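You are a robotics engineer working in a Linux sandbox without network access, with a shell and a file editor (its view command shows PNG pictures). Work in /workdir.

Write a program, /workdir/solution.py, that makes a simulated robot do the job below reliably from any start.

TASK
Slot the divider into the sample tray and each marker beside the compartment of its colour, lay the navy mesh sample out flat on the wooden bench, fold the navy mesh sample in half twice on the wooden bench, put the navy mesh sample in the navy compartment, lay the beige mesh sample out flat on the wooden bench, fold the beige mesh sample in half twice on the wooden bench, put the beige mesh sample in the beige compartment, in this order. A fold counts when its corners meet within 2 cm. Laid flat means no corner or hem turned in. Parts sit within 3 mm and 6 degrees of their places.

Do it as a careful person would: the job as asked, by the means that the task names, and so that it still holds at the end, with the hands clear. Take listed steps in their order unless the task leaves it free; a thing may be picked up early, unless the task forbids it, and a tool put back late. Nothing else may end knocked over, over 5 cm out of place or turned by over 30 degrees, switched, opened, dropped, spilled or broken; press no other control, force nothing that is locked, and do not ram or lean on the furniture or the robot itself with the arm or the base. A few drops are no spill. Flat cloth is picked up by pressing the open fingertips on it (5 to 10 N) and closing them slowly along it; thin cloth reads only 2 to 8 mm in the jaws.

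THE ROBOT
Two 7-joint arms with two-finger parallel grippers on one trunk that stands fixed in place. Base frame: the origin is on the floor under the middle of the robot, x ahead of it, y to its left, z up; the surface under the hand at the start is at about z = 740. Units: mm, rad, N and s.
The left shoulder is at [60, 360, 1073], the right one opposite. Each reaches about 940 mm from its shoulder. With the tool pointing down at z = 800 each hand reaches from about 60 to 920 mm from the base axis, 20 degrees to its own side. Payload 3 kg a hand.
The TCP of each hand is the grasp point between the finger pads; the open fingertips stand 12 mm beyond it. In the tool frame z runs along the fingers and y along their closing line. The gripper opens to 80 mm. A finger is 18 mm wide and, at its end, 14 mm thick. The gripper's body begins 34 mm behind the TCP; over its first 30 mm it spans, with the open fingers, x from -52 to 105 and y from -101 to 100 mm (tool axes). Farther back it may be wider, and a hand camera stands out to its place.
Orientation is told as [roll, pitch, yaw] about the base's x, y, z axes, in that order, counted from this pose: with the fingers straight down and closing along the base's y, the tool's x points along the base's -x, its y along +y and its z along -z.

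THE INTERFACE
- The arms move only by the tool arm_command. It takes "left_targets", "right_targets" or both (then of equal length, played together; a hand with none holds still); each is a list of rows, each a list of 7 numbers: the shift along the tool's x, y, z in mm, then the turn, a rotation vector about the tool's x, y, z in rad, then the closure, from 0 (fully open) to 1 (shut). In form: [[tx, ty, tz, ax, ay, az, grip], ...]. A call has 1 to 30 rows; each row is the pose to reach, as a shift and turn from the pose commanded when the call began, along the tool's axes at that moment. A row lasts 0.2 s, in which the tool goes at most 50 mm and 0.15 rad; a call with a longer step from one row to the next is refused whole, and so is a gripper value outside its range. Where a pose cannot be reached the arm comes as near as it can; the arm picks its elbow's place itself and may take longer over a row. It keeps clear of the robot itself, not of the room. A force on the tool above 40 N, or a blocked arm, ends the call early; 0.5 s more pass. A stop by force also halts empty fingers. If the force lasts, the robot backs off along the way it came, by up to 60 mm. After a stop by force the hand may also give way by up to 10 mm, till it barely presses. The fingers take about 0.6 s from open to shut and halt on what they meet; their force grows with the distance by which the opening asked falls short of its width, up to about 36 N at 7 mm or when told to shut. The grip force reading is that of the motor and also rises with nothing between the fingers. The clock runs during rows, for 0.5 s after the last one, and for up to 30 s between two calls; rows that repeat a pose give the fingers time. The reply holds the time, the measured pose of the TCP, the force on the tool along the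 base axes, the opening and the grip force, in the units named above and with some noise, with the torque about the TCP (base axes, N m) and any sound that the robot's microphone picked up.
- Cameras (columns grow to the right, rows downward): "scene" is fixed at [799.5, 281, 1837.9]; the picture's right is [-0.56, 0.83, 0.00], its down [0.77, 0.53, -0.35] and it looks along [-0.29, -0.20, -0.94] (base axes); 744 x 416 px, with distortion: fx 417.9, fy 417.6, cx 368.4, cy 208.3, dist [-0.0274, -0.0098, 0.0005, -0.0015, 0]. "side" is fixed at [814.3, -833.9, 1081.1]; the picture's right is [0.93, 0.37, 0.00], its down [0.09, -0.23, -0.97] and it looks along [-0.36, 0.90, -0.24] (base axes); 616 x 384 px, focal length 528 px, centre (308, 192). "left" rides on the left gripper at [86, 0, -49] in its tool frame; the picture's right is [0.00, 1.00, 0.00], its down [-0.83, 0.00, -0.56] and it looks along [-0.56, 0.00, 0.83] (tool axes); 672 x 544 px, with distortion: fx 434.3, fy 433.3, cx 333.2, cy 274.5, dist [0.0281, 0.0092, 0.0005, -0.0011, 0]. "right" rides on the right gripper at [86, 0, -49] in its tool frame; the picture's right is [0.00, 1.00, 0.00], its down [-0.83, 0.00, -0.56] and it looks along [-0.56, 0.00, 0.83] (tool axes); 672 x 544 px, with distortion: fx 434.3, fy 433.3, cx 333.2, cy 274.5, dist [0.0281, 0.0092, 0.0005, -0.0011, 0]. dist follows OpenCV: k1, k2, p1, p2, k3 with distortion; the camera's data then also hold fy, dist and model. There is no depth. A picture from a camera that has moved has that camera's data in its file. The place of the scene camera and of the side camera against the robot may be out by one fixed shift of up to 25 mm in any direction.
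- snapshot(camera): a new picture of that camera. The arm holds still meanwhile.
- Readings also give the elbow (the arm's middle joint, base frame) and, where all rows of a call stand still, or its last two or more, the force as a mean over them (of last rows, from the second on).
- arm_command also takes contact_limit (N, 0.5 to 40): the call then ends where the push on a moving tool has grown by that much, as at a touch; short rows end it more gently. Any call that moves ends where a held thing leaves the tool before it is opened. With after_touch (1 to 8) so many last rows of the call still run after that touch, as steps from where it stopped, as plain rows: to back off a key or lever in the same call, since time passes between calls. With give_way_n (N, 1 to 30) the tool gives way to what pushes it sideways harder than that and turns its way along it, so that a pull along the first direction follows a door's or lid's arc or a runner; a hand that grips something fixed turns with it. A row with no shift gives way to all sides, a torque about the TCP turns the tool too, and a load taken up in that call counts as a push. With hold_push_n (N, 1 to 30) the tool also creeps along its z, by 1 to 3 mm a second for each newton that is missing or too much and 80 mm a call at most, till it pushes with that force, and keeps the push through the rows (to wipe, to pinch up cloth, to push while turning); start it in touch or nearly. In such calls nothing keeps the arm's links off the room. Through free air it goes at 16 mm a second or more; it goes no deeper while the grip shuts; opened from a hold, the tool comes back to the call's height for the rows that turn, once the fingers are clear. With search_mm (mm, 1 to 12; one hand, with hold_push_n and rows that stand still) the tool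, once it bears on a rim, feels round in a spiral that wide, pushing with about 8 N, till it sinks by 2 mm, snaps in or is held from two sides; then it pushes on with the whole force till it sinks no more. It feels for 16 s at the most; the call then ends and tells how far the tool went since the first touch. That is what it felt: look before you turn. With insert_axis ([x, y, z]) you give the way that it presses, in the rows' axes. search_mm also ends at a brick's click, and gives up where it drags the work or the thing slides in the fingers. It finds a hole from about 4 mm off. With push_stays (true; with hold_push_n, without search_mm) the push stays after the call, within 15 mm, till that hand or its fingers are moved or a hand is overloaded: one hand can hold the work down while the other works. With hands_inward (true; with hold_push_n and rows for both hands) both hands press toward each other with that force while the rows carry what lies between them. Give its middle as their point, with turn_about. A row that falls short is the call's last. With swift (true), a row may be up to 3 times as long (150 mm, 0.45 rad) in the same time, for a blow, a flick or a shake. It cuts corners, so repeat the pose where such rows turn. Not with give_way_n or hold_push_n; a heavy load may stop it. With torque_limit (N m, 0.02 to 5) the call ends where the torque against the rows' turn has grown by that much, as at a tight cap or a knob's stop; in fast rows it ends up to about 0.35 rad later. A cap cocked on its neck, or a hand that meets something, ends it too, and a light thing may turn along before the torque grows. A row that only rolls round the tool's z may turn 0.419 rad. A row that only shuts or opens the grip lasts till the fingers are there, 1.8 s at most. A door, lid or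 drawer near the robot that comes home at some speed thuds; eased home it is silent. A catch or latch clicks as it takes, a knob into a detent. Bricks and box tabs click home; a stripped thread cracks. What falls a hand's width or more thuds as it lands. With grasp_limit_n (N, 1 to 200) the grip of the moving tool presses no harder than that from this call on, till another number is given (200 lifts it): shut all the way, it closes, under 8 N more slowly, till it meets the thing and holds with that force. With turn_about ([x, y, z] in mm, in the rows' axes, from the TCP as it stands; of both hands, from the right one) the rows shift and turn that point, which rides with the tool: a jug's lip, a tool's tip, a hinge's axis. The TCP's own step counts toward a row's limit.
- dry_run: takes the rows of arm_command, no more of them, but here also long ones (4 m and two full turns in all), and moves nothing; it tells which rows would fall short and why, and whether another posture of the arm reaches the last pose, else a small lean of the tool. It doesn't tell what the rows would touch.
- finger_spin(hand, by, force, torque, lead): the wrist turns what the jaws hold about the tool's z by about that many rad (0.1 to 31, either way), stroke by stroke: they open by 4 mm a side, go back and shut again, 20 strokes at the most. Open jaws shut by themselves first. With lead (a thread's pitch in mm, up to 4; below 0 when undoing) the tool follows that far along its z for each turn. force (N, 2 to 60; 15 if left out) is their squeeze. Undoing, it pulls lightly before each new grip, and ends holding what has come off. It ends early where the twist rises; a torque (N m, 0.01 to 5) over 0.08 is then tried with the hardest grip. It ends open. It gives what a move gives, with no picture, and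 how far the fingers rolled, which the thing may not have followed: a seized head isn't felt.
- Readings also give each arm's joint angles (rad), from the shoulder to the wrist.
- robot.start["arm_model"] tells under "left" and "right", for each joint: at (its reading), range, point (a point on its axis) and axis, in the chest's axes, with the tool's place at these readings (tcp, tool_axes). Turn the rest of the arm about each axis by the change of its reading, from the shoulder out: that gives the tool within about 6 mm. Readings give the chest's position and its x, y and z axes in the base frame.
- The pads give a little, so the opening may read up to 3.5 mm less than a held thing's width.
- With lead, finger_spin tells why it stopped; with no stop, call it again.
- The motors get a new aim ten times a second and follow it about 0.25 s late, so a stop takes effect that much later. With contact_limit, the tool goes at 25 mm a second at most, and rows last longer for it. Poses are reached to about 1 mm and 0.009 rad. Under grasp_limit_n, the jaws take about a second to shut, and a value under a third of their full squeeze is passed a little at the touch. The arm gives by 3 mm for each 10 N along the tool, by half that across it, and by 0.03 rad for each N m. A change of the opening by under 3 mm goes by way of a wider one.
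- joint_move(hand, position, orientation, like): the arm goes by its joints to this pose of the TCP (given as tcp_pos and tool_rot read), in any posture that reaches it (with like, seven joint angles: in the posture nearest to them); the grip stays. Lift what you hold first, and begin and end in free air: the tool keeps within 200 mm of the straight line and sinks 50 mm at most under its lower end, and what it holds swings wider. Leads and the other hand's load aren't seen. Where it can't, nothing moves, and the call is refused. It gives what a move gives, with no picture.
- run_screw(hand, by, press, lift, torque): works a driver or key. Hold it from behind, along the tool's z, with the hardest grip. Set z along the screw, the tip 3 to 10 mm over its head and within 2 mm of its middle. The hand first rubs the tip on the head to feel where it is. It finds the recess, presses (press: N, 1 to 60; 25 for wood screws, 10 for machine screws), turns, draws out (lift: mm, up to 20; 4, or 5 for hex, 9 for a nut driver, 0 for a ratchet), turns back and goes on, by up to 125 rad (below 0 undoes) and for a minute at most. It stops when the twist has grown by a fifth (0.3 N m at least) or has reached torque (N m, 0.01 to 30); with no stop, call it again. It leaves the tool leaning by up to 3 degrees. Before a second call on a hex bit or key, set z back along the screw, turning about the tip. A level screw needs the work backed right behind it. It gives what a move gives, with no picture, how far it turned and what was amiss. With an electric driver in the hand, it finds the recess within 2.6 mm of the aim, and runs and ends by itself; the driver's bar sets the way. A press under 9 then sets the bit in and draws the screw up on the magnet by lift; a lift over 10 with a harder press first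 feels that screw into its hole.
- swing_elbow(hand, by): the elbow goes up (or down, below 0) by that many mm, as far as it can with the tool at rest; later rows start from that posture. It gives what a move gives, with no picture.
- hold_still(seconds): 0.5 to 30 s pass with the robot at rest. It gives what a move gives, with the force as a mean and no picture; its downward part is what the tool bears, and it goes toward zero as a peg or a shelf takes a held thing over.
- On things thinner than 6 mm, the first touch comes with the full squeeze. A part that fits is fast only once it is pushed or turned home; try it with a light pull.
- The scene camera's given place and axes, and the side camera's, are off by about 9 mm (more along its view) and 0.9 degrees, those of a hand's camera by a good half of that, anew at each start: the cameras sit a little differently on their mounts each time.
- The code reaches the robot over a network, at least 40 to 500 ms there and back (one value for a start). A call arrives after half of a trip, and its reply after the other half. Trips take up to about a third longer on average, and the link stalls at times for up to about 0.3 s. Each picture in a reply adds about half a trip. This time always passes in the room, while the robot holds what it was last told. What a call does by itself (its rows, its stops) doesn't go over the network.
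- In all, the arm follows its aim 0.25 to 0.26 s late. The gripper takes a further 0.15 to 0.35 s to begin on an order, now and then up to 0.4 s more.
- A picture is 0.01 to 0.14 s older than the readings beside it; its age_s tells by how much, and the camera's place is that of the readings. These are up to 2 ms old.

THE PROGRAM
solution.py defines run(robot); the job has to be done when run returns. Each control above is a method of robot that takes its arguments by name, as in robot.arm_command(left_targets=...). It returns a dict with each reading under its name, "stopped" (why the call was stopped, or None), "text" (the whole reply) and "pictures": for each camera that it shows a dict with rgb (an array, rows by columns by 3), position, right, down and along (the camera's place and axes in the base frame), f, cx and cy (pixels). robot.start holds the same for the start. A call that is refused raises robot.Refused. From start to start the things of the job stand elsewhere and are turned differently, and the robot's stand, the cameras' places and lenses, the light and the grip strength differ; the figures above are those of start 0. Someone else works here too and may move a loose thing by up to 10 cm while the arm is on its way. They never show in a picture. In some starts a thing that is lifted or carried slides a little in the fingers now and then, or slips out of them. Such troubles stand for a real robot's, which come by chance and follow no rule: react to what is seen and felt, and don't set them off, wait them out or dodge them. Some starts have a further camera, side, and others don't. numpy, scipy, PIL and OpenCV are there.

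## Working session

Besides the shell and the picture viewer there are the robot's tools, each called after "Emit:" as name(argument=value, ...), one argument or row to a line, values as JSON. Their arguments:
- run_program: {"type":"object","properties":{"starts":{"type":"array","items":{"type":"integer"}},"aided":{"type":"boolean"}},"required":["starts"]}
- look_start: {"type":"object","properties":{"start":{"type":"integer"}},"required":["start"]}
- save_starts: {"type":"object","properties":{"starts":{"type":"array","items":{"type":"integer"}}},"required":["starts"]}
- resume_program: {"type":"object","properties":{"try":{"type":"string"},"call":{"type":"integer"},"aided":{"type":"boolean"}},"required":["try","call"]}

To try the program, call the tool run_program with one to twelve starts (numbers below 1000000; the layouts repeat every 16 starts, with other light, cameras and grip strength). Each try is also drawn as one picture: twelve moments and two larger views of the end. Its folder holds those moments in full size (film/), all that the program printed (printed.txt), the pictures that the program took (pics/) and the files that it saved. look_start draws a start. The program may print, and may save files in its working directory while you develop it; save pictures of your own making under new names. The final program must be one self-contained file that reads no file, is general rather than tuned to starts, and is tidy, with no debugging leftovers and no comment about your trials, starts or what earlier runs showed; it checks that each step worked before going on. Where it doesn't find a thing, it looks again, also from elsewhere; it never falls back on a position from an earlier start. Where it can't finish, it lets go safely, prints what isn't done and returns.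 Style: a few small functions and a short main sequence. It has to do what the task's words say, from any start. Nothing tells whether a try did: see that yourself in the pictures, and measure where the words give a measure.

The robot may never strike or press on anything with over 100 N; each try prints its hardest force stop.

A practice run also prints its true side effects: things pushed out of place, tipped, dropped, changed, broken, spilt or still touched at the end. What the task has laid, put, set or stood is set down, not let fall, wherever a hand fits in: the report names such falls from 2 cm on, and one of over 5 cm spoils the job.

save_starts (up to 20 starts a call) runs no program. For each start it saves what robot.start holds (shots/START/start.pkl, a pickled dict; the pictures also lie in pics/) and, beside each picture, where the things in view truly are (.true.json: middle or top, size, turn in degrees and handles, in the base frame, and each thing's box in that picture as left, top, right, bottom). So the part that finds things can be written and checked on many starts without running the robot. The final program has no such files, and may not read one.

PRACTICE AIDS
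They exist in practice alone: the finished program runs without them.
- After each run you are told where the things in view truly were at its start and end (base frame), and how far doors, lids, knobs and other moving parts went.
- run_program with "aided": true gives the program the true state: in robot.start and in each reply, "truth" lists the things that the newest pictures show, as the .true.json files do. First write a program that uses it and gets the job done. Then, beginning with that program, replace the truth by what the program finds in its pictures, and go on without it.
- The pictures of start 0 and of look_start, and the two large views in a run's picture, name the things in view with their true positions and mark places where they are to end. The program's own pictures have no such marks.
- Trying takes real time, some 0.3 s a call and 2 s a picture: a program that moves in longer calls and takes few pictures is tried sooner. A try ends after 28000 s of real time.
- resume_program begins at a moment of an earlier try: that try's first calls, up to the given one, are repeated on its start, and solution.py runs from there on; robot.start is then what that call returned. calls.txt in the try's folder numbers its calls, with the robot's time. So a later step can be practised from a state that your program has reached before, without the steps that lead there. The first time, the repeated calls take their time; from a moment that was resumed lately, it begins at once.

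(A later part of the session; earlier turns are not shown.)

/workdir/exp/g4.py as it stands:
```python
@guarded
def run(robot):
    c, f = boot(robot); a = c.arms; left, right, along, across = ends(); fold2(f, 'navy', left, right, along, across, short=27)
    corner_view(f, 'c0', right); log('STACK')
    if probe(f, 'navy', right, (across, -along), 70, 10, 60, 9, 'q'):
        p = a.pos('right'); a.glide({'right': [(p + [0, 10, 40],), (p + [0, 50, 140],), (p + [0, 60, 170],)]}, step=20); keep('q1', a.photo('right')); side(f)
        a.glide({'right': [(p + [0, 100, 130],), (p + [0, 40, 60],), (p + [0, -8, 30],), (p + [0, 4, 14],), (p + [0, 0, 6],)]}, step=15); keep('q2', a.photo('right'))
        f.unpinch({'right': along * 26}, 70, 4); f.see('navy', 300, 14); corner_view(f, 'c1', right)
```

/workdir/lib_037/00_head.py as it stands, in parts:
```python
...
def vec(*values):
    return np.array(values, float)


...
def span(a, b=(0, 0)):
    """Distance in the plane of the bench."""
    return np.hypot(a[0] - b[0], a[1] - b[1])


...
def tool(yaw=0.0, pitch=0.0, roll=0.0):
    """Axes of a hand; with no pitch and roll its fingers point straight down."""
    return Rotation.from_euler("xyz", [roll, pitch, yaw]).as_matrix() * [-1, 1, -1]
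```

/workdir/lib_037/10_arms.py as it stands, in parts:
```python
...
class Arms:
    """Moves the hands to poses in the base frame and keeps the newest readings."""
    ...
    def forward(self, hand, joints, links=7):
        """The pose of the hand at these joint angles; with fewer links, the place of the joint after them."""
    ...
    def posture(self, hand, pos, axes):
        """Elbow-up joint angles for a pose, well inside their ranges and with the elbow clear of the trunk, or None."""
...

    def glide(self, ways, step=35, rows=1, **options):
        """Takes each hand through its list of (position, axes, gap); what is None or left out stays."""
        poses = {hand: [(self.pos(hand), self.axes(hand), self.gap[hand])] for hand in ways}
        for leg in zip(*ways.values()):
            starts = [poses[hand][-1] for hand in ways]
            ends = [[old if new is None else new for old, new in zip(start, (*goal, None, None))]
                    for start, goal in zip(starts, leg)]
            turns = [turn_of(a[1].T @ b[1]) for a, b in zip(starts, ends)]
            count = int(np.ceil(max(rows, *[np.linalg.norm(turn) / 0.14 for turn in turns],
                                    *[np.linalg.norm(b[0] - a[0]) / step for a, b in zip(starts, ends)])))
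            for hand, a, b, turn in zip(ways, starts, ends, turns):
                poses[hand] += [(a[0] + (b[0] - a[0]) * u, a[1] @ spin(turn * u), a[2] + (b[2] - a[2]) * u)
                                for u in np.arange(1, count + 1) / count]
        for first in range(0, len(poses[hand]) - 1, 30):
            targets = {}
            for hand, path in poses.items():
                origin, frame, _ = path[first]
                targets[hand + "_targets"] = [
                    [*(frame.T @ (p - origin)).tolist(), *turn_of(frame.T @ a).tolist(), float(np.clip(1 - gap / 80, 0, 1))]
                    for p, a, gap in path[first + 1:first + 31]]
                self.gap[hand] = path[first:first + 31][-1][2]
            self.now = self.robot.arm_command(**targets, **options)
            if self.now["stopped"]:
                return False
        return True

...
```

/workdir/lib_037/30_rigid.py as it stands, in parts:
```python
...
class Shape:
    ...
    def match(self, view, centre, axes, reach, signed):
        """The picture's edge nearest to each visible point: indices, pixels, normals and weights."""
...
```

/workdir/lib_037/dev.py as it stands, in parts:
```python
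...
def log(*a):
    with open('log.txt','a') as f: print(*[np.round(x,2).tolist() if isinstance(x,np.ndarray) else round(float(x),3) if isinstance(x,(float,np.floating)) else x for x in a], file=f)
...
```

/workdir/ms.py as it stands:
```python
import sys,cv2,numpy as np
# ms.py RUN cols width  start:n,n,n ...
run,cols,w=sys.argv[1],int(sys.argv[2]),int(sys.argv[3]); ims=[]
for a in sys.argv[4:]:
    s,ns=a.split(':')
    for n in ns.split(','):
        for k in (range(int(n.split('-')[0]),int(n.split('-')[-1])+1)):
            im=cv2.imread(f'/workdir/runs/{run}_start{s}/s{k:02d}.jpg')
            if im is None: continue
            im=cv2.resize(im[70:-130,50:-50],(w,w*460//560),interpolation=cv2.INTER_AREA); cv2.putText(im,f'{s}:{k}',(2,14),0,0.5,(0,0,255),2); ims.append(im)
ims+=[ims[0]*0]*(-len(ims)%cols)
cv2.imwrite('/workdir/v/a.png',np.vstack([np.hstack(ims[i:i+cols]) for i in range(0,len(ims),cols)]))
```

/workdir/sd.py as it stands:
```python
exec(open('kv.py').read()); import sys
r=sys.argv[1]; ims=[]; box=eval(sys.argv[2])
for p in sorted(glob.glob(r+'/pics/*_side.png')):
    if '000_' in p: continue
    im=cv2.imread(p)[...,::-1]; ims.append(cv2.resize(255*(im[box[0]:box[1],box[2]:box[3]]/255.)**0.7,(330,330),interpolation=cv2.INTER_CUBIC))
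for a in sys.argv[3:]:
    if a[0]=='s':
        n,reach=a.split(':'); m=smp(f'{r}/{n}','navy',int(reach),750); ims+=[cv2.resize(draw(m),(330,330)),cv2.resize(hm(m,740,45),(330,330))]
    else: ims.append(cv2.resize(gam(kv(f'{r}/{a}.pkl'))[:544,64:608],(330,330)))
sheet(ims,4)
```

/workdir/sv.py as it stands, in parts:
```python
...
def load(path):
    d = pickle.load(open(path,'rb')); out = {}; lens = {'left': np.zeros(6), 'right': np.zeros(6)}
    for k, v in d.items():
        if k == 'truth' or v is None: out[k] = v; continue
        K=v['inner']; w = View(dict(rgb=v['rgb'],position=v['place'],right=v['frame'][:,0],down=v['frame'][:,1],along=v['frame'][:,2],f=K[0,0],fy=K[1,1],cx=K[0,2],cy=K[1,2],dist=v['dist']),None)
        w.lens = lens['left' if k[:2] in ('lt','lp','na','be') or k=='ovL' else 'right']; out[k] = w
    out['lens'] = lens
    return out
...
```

Emit:
resume_program(
  try="038_start5",
  call=84,
)

```text
start 5: the program ran to its end; ended at 256 s after 67 calls; force stops 0; side effects: none; picture: runs/041_start5/film.png
truly, at the start (base frame, mm): tray divider middle [758.0, -1.0, 767.0], turned -94.0 degrees; navy marker middle [673.0, -82.0, 770.0], turned -8.0 degrees; beige marker middle [709.0, 122.0, 770.0], turned -82.0 degrees; navy mesh sample middle [406.0, 356.0, 756.0]; wooden bench top [673.0, -210.0, 740.0], turned -90.0 degrees; navy compartment top [453.0, -319.0, 746.0], turned -90.0 degrees; beige mesh sample middle [724.0, 351.0, 756.0]; beige compartment top [653.0, -319.0, 746.0], turned -90.0 degrees; sample tray middle [553.0, -350.0, 755.0], turned -90.0 degrees; divider rest middle [728.0, 1.0, 749.0], turned -94.0 degrees
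truly, at the end (base frame, mm): tray divider middle [758.0, -1.0, 767.0], turned -94.0 degrees; navy marker middle [665.0, -81.0, 769.0], turned -6.0 degrees; beige marker middle [709.0, 122.0, 770.0], turned -82.0 degrees; navy mesh sample middle [506.0, -6.0, 752.0]; wooden bench top [673.0, -210.0, 740.0], turned -90.0 degrees; navy compartment top [453.0, -319.0, 746.0], turned -90.0 degrees; beige mesh sample middle [724.0, 351.0, 756.0]; beige compartment top [653.0, -319.0, 746.0], turned -90.0 degrees; divider rest middle [728.0, 1.0, 749.0], turned -94.0 degrees; sample tray middle [553.0, -350.0, 755.0], turned -90.0 degrees
```

```bash
cd /workdir; cat runs/041_start5/log.txt | cut -c1-130 | grep -v "snap\|joint\|hold_" | tail -28 | grep -v "w7[89]\|w80"; grep -B1 STACK runs/041_start5/log.txt; python3 sd.py runs/041_start5 "(100,330,100,330)" s01:150 c0 q0 q1 q2 s03:150 c1
```

```text
see s01 navy 29097 True [508.0, -10.0] 197 155 90.6 [62, 120, 120, 120] 
offset 4 s02 beyond [9.0, 1.0] exp [-4.0, -3.0] hump 3 z 15 14
STACK
  #41 arm_c 2s t=210  r [507.3, -53.0, 783.9] f[-0.3, 0.2, 1.3] w70.1
  #42 arm_c 6s t=212 stopped in row 6 (right hand): the force on the tool changed by as much as was asked; the commanded pose now 
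  #43 arm_c 6s t=214  r [506.9, -52.7, 763.4] f[-0.1, -1.5, 8.3] w70.0
  #44 arm_c 19s t=217  r [506.9, -28.1, 763.8] f[0.3, -3.2, 8.1] w16.2
pinched [16.2] [[507.0, -28.0, 764.0]]
  #46 arm_c 22s t=220  r [505.7, 33.7, 929.9] f[-0.2, -0.2, -0.5] w16.1
  #49 arm_c 28s t=225  r [508.2, -28.0, 772.7] f[0.4, -1.1, 5.6] w16.1
  #51 arm_c 11s t=227  r [507.8, -28.2, 773.5] f[0.0, -0.2, 2.9] w16.1
  #52 arm_c 14s t=230  r [507.3, -52.8, 763.7] f[-0.9, 1.7, 3.4] w69.8
  #53 arm_c 3s t=231  r [507.3, -52.8, 763.6] f[-0.8, 2.0, 3.8] w69.8
see s03 navy 28265 True [510.0, -12.0] 195 157 92.5 [120, 90, 120, 120] 
  #36 snap right
STACK
```

View /workdir/v/a.png

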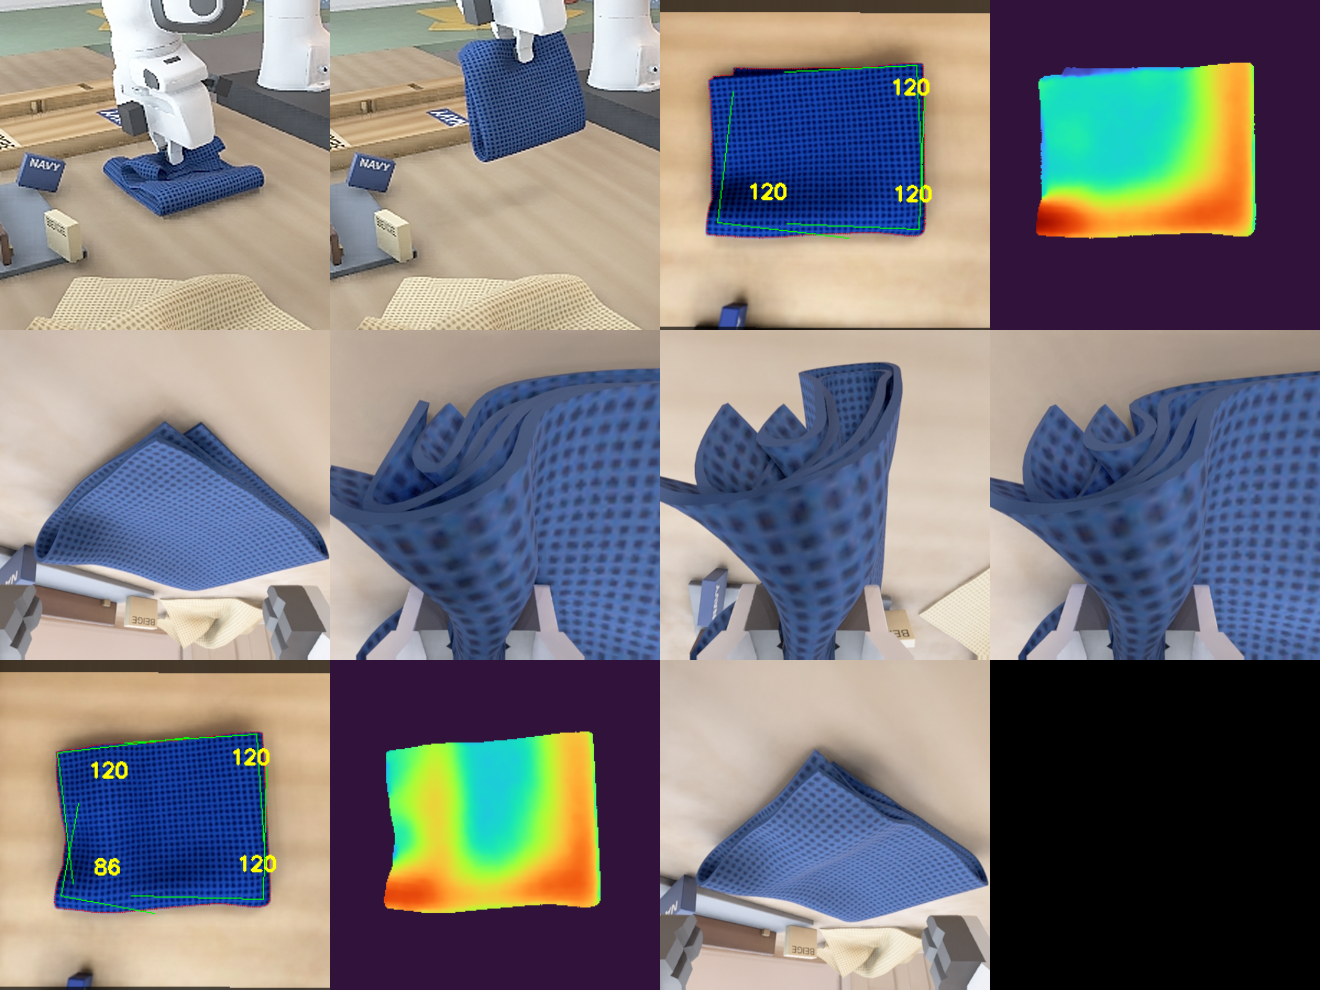

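```bash
cd /workdir; grep -v "#" runs/033_start7/log.txt | sed -n '/rigid done/,$p' | grep -v "^still" | cut -c1-110 | head -70; python3 ms.py 033 6 220 7:1-18
```

```text
rigid done 418.948
zone 315.175 -0.223 0.0
P True 75
see s01 navy 55552 True [441.0, 301.0] 275 258 128.6 [120, 56] 
lay wide 0
pinched [4.5, 4.4] [[484.0, 368.0, 758.0], [410.0, 175.0, 756.0]]
taut True 206.901 342.101
see s02 navy 65667 True [600.0, 11.0] 456 248 91.2 [120, 64] 
lay wide 0
pinched [5.3, 2.6] [[522.0, 2.0, 756.0], [702.0, -169.0, 758.0]]
taut True 248.501 262.708
see s03 navy 86499 True [545.0, -28.0] 316 316 95.1 [120, 120, 120] 
lay wide 0
pinched [9.0, 9.0] [[669.0, 69.0, 759.0], [397.0, 51.0, 756.0]]
taut True 271.823 275.303
see s04 navy 88984 False [599.0, 7.0] 325 302 88.8 [120, 120, 120, 120] 
see s05 navy 89382 True [602.0, 11.0] 323 316 87.5 [120, 120, 82, 120] 
lay hem 1
pinched [3.1, 4.2] [[739.0, 102.0, 758.0], [727.0, -98.0, 764.0]]
taut True 200.319 199.812
see s06 navy 96923 True [552.0, 32.0] 370 304 85.4 [120, 120] 
lay drag 0
drag right False [433.05, -127.57, 742.42] [522.18, 169.78, 768.0]
pinched [6.2] [[452.0, -129.0, 756.0]]
see s07 navy 53420 True [514.0, 7.0] 399 223 118.7 [60] 
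lay wide 0
pinched [4.7, 0.3] [[437.0, 32.0, 756.0], [577.0, -97.0, 759.0]]
see s08 navy 53343 True [511.0, 13.0] 407 223 118.5 [61, 47] 
lay wide 0
pinched [4.0, 8.2] [[436.0, 36.0, 755.0], [612.0, -102.0, 758.0]]
taut True 224.141 228.407
see s09 navy 82259 False [601.0, -39.0] 341 300 90.0 [120, 80, 120, 120] 
see s10 navy 82929 True [605.0, -38.0] 340 305 88.0 [120, 80, 120, 120] 
lay hem 1
pinched [0.1, 0.1] [[738.0, 64.0, 764.0], [677.0, -165.0, 757.0]]
see s11 navy 85645 True [608.0, -38.0] 340 312 87.1 [120, 104, 120, 120] 
lay hem 1
pinched [0.0, 4.0] [[741.0, 61.0, 764.0], [697.0, -163.0, 755.0]]
see s12 navy 86394 True [609.0, -39.0] 340 312 87.2 [120, 100, 120, 120] 
lay wide 0
pinched [4.6, 4.7] [[519.0, 115.0, 756.0], [525.0, -112.0, 758.0]]
taut True 227.474 250.5
see s13 navy 79149 False [602.0, -10.0] 302 286 0.0 [120, 120, 120] 
see s14 navy 80134 True [613.0, -11.0] 324 286 0.0 [120, 120, 120] 
lay wide 0
pinched [4.1, 0.2] [[691.0, 114.0, 755.0], [475.0, -59.0, 759.0]]
see s15 navy 79481 True [613.0, -4.0] 327 289 177.0 [120, 120, 120] 
lay wide 0
pinched [6.8, 7.3] [[688.0, 118.0, 756.0], [472.0, 80.0, 757.0]]
taut True 219.167 234.009
see s16 navy 109883 False [565.0, 14.0] 371 301 0.0 [120, 120, 120, 120] 
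see s17 navy 113520 True [571.0, 14.0] 383 302 0.0 [120, 120, 120, 120] 
lay hem -1
pinched [4.3, 4.5] [[440.0, -120.0, 756.0], [699.0, -117.0, 756.0]]
taut False 258.219 253.022
see s18 navy 66783 False [586.0, 41.0] 385 267 133.2 [120, 75] 
see s19 navy 71595 False [595.0, 51.0] 385 295 133.5 [72, 120, 76] 
see s20 navy 71547 True [593.0, 48.0] 386 292 133.9 [120, 84] 
lay drag 0
drag right False [628.14, -140.99, 742.17] [522.18, -170.22, 768.0]
pinched [4.6] [[644.0, -129.0, 756.0]]
TROUBLE the navy sample would not lie flat
```

View /workdir/v/a.png

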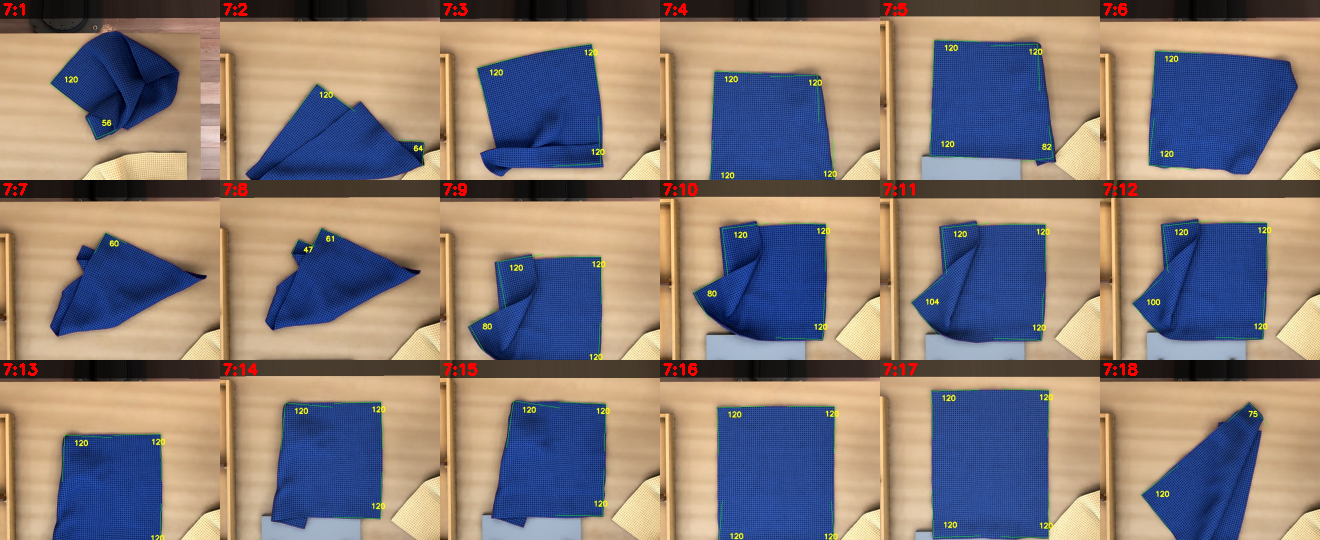

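```bash
cd /workdir && grep -n -A16 "pinched \[4.3, 4.5\]" runs/033_start7/log.txt | cut -c1-330; for d in runs/03[1-3]_start*; do echo "${d#runs/}: $(grep -E '^lay |FLAT|^taut False|^STRIP|TROUBLE' $d/log.txt | sed 's/^see.*FLAT/F/; s/^lay \(.\)[a-z]* .*/\1/; s/^taut False.*/!/; s/^STRIP.*/S/; s/TROUBLE.*/T/' | tr '\n' ' ')"; done
```

```text
559:pinched [4.3, 4.5] [[440.0, -120.0, 756.0], [699.0, -117.0, 756.0]]
560-  #447 arm_c 9s t=855  l [456.2, -91.7, 818.4] f[0.3, 0.3, 0.0] w4.3 r [708.4, -125.2, 832.6] f[0.6, 0.3, 0.1] w4.4
561-  #448 arm_c 30s t=861  l [504.1, -25.5, 875.7] f[0.6, 1.0, -0.2] w4.3 r [706.0, -149.6, 889.1] f[-0.2, 0.0, 0.1] w4.4
562-  #449 arm_c 4s t=862  l [504.0, -25.4, 875.4] f[0.3, -0.5, 0.0] w4.3 r [705.4, -150.1, 890.9] f[0.5, 1.0, -1.2] w4.4
563-  #450 arm_c 5s t=863  l [504.5, -24.8, 875.8] f[0.9, 0.0, -0.2] w4.3 r [705.5, -152.0, 892.6] f[0.8, 0.0, -0.5] w4.4
564-  #451 arm_c 6s t=864  l [502.0, -23.1, 877.5] f[-0.6, 0.5, 0.8] w4.3 r [706.9, -153.3, 897.4] f[-0.4, 0.7, 0.0] w4.4
565-  #452 arm_c 6s t=865  l [496.3, -16.8, 882.8] f[0.5, 0.2, 0.5] w4.3 r [708.7, -154.3, 903.3] f[-0.3, 0.9, -0.5] w4.4
566-taut False 258.219 253.022
567-  #453 arm_c 6s t=866  l [499.5, -11.5, 876.8] f[-0.2, 0.9, 0.5] w4.2 r [720.0, -141.7, 891.1] f[-0.2, -0.8, -0.3] w4.4
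568-  #454 arm_c 13s t=869  l [410.8, 64.8, 763.6] f[0.3, -0.3, 0.2] w4.3 r [632.2, -63.9, 778.0] f[0.2, -0.2, 0.1] w4.4
569-  #455 arm_c 23s t=874  l [411.0, 64.7, 763.8] f[-0.1, 0.0, -0.7] w49.3 r [631.9, -64.0, 777.7] f[0.0, -0.5, 0.2] w50.6
570-  #456 arm_c 8s t=877  l [411.1, 67.3, 934.8] f[-0.7, 0.1, 0.7] w79.7 r [632.5, -64.3, 948.8] f[0.6, -0.6, 0.5] w79.8
571-  #457 joint 5s t=880  r [400.6, -689.5, 1120.3] f[0.0, 0.5, 0.6] w79.8
572-  #458 joint 8s t=887  l [528.3, -0.1, 1154.2] f[0.3, -0.1, -0.4] w79.7
573-  #459 hold_ 2s t=888 
574-  #460 snap left
575-  #461 arm_c 2s t=890  l [498.8, -14.6, 1154.2] f[-0.7, 0.4, 0.8] w79.7
031_start0: w w h h h h h h h h h h T 
031_start1: w h h F d w w w w w w w w w w 
031_start10: w h h h w w h F h F h h F h F 
031_start11: w h w h h h F d w w w w w w 
031_start2: w h w w w w h F F F F F d w w w w 
031_start3: w h F h F d w h F h F h F h F h 
031_start4: w w w w w h w w w w w w T 
031_start5: w w w w w w w w w w w 
031_start6: w h h w w T 
031_start7: w h F d h h F F F F 
031_start8: w h h h F d w w w w w w w h h F 
031_start9: w h h F F F d h F 
032_start2: 
032_start7: 
033_start0: w ! w h h F S h h h h h h h 
033_start10: w h F S h F S w h w w w w w 
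033_start12: w h F S h h h h h h h h h w h F 
033_start14: w w h F F F S h h w w h h h h h h h 
033_start15: w ! w h F S d h F S h h 
033_start2: w ! w ! h w w h F S h w h h F S d 
033_start3: T 
033_start4: w w F F h F S h h h h h h h F 
033_start5: w w h F S h h h h h h h h 
033_start6: w w h F S h w w h F 
033_start7: w w w h d w w h h w w w h ! d T 
033_start9: T 
```

```bash
cd /workdir && for s in 0 15 2; do echo "== $s"; grep -B7 "^taut False" runs/033_start$s/log.txt | grep -A12 "^pinched" | cut -c1-300; done; python3 ms.py 033 6 220 0:1-6 15:1-6 2:1-12
```

```text
== 0
pinched [5.6, 7.2] [[483.0, 466.0, 758.0], [409.0, 274.0, 756.0]]
  #286 arm_c 6s t=558 stopped in row 1 (left hand): the arm was blocked (forearm on the other arm); the commanded pose is now the measured one l [483.1, 466.1, 758.7] f[-0.4, 0.5, 1.9] w5.0 r [409.0, 274.6, 757.8] f[0.1, -1.1, 3.1] w7.3
taut False 205.797 205.336
== 15
pinched [4.5, 5.0] [[484.0, 368.0, 758.0], [407.0, 176.0, 756.0]]
  #159 arm_c 19s t=343  l [382.7, 111.9, 1128.6] f[-0.4, -0.6, -0.8] w0.3 r [383.7, -99.5, 1124.1] f[0.7, 0.3, 0.3] w4.9
taut False 206.642 211.402
== 2
pinched [5.8, 6.3] [[432.0, 420.0, 758.0], [366.0, 219.0, 756.0]]
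  #155 arm_c 7s t=263 stopped in row 3 (right hand): the arm was blocked (hand on the other arm); the commanded pose is now the measured one l [431.4, 422.0, 770.9] f[-0.3, 0.6, -0.6] w4.8 r [364.9, 220.3, 768.2] f[-0.1, 0.9, 0.3] w6.3
taut False 211.462 212.38
--
still right 1.395
  #180 arm_c 2s t=302  l [587.1, 212.4, 783.7] f[0.4, 0.3, 0.2] w55.9 r [591.9, -57.7, 786.3] f[-0.7, -0.4, -0.1] w49.9
  #181 arm_c 8s t=305  l [589.5, 215.5, 760.3] f[-0.4, -0.3, -0.2] w55.9 r [591.5, -57.3, 758.5] f[0.3, 0.4, 0.7] w49.9
  #182 arm_c 6s t=306  l [589.2, 215.8, 758.1] f[-1.5, 0.2, 6.6] w56.0 r [591.5, -57.2, 755.8] f[-1.2, -0.4, 6.7] w49.9
  #183 arm_c 19s t=310  l [589.7, 215.9, 758.2] f[0.6, 0.0, 7.0] w3.8 r [577.2, -46.3, 757.7] f[1.6, -1.3, 7.2] w5.8
pinched [3.8, 5.8] [[590.0, 216.0, 758.0], [577.0, -46.0, 758.0]]
  #184 arm_c 40s t=313  l [331.3, 182.4, 1128.3] f[-0.8, 1.5, -1.0] w1.8 r [333.8, -79.3, 1129.1] f[0.0, 0.5, -0.9] w5.2
taut False 262.498 261.712
```

View /workdir/v/a.png

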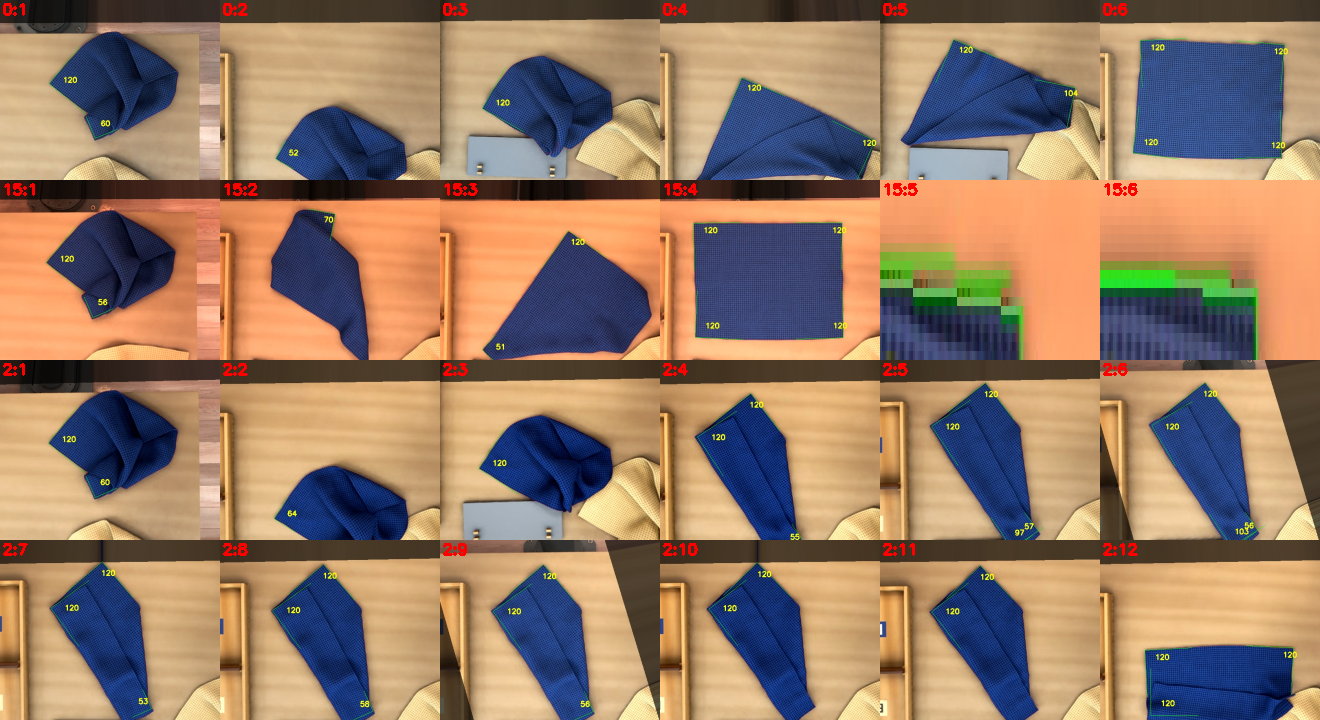

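```bash
cd /workdir && python3 - <<'EOF'
p='lib/10_arms.py'; s=open(p).read()
s=s.replace('''    def glide(self''','''    def apart(self, poses):
        """The least distance between the middle lines of the two forearms and wrists, at poses that they reach."""
        lines = []
        for hand, (pos, axes) in poses.items():
            joints = self.posture(hand, pos, axes)
            chain = [self.forward(hand, joints, links)[0] for links in (3, 5, 6)] + [pos - 100 * axes[:, 2]]
            lines.append(np.linspace(chain[:-1], chain[1:], 12).reshape(-1, 3))
        return np.linalg.norm(lines[0][:, None] - lines[1], axis=2).min()

    def glide(self''')
open(p,'w').write(s)
EOF
cat > t12.py <<'EOF'
exec(open('kv.py').read())
class R: start=pickle.load(open('shots/5/start.pkl','rb'))
a=Arms(R)
j=a.posture('left',vec(483,466,758),tool(0)); print([a.forward('left',j,k)[0].round() for k in range(8)])
def ap(l,r,lean=0,yl=0,yr=0):
    try: return round(a.apart({'left':(vec(*l),tool(yl,lean)),'right':(vec(*r),tool(yr,lean))}))
    except Exception: return -1
print('hit',ap((483,466,758),(409,274,756)),ap((432,420,758),(366,219,756),.1),'stall',ap((504,-25,875),(706,-150,890),0,1,1),ap((440,-120,756),(699,-117,756),0,1.5,1.5))
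out=[]
for f in glob.glob('runs/03[13]_start*/log.txt'):
    L=open(f).read().split('\n')
    for i,l in enumerate(L):
        m=re.match(r'pinched \[.*?\] (\[\[.*\], \[.*\]\])',l)
        if m:
            p=eval(m.group(1)); near=' '.join(L[i-6:i+3]); out.append((ap(*p),'HIT' if 'other arm' in near else '',round(span(*p)),f[5:16]))
out=sorted(o for o in out if o[0]>0); print(len(out)); print([o[:3] for o in out[:60]]); print([o for o in out if o[1]])
EOF
python3 t12.py; grep -h "blocked" runs/03[1-6]_start*/log.txt | sed 's/.*blocked (\([^)]*\)).*/\1/' | sort | uniq -c
```

```text
[array([  60.,  360., 1073.]), array([  60.,  360., 1073.]), array([ 183.,  391., 1363.]), array([ 256.,  409., 1330.]), array([398., 445., 965.]), array([398., 445., 965.]), array([483., 466., 858.]), array([483., 466., 758.])]
hit 192 206 stall 222 193
218
[(161, '', 164), (175, '', 175), (180, '', 180), (181, '', 181), (181, '', 181), (184, '', 184), (184, '', 219), (186, '', 190), (192, 'HIT', 206), (193, '', 193), (197, '', 197), (197, '', 206), (198, '', 259), (200, '', 200), (200, '', 204), (200, '', 222), (200, 'HIT', 200), (201, '', 201), (201, '', 201), (201, '', 207), (201, '', 207), (202, '', 208), (203, 'HIT', 212), (204, '', 204), (205, '', 205), (206, '', 206), (208, '', 232), (208, 'HIT', 216), (209, '', 212), (210, '', 210), (212, '', 226), (215, '', 224), (217, '', 220), (221, '', 248), (222, '', 222), (222, '', 222), (222, '', 222), (223, '', 225), (223, '', 264), (225, '', 273), (226, '', 226), (227, '', 227), (227, '', 241), (228, '', 228), (228, '', 240), (229, '', 229), (231, '', 231), (232, '', 246), (233, '', 233), (233, '', 246), (234, '', 236), (235, '', 235), (235, '', 241), (236, '', 236), (236, '', 236), (236, '', 248), (237, '', 237), (237, '', 237), (237, '',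 237), (237, '', 237)]
[(192, 'HIT', 206, '033_start0/'), (200, 'HIT', 200, '033_start7/'), (203, 'HIT', 212, '033_start2/'), (208, 'HIT', 216, '033_start5/')]
      1   #265 arm_c 7s t=473 stopped in row 7 (left hand): the arm was blocked (forearm o l [394.8, 157.0, 755.8] f[-0.2, 0.0, 1.3] w25.9 r [388.9, -138.8, 755.9] f[0.2, 0.6, 1.7] w23.8
      1 forearm on the other arm
      2 hand on the other arm
```

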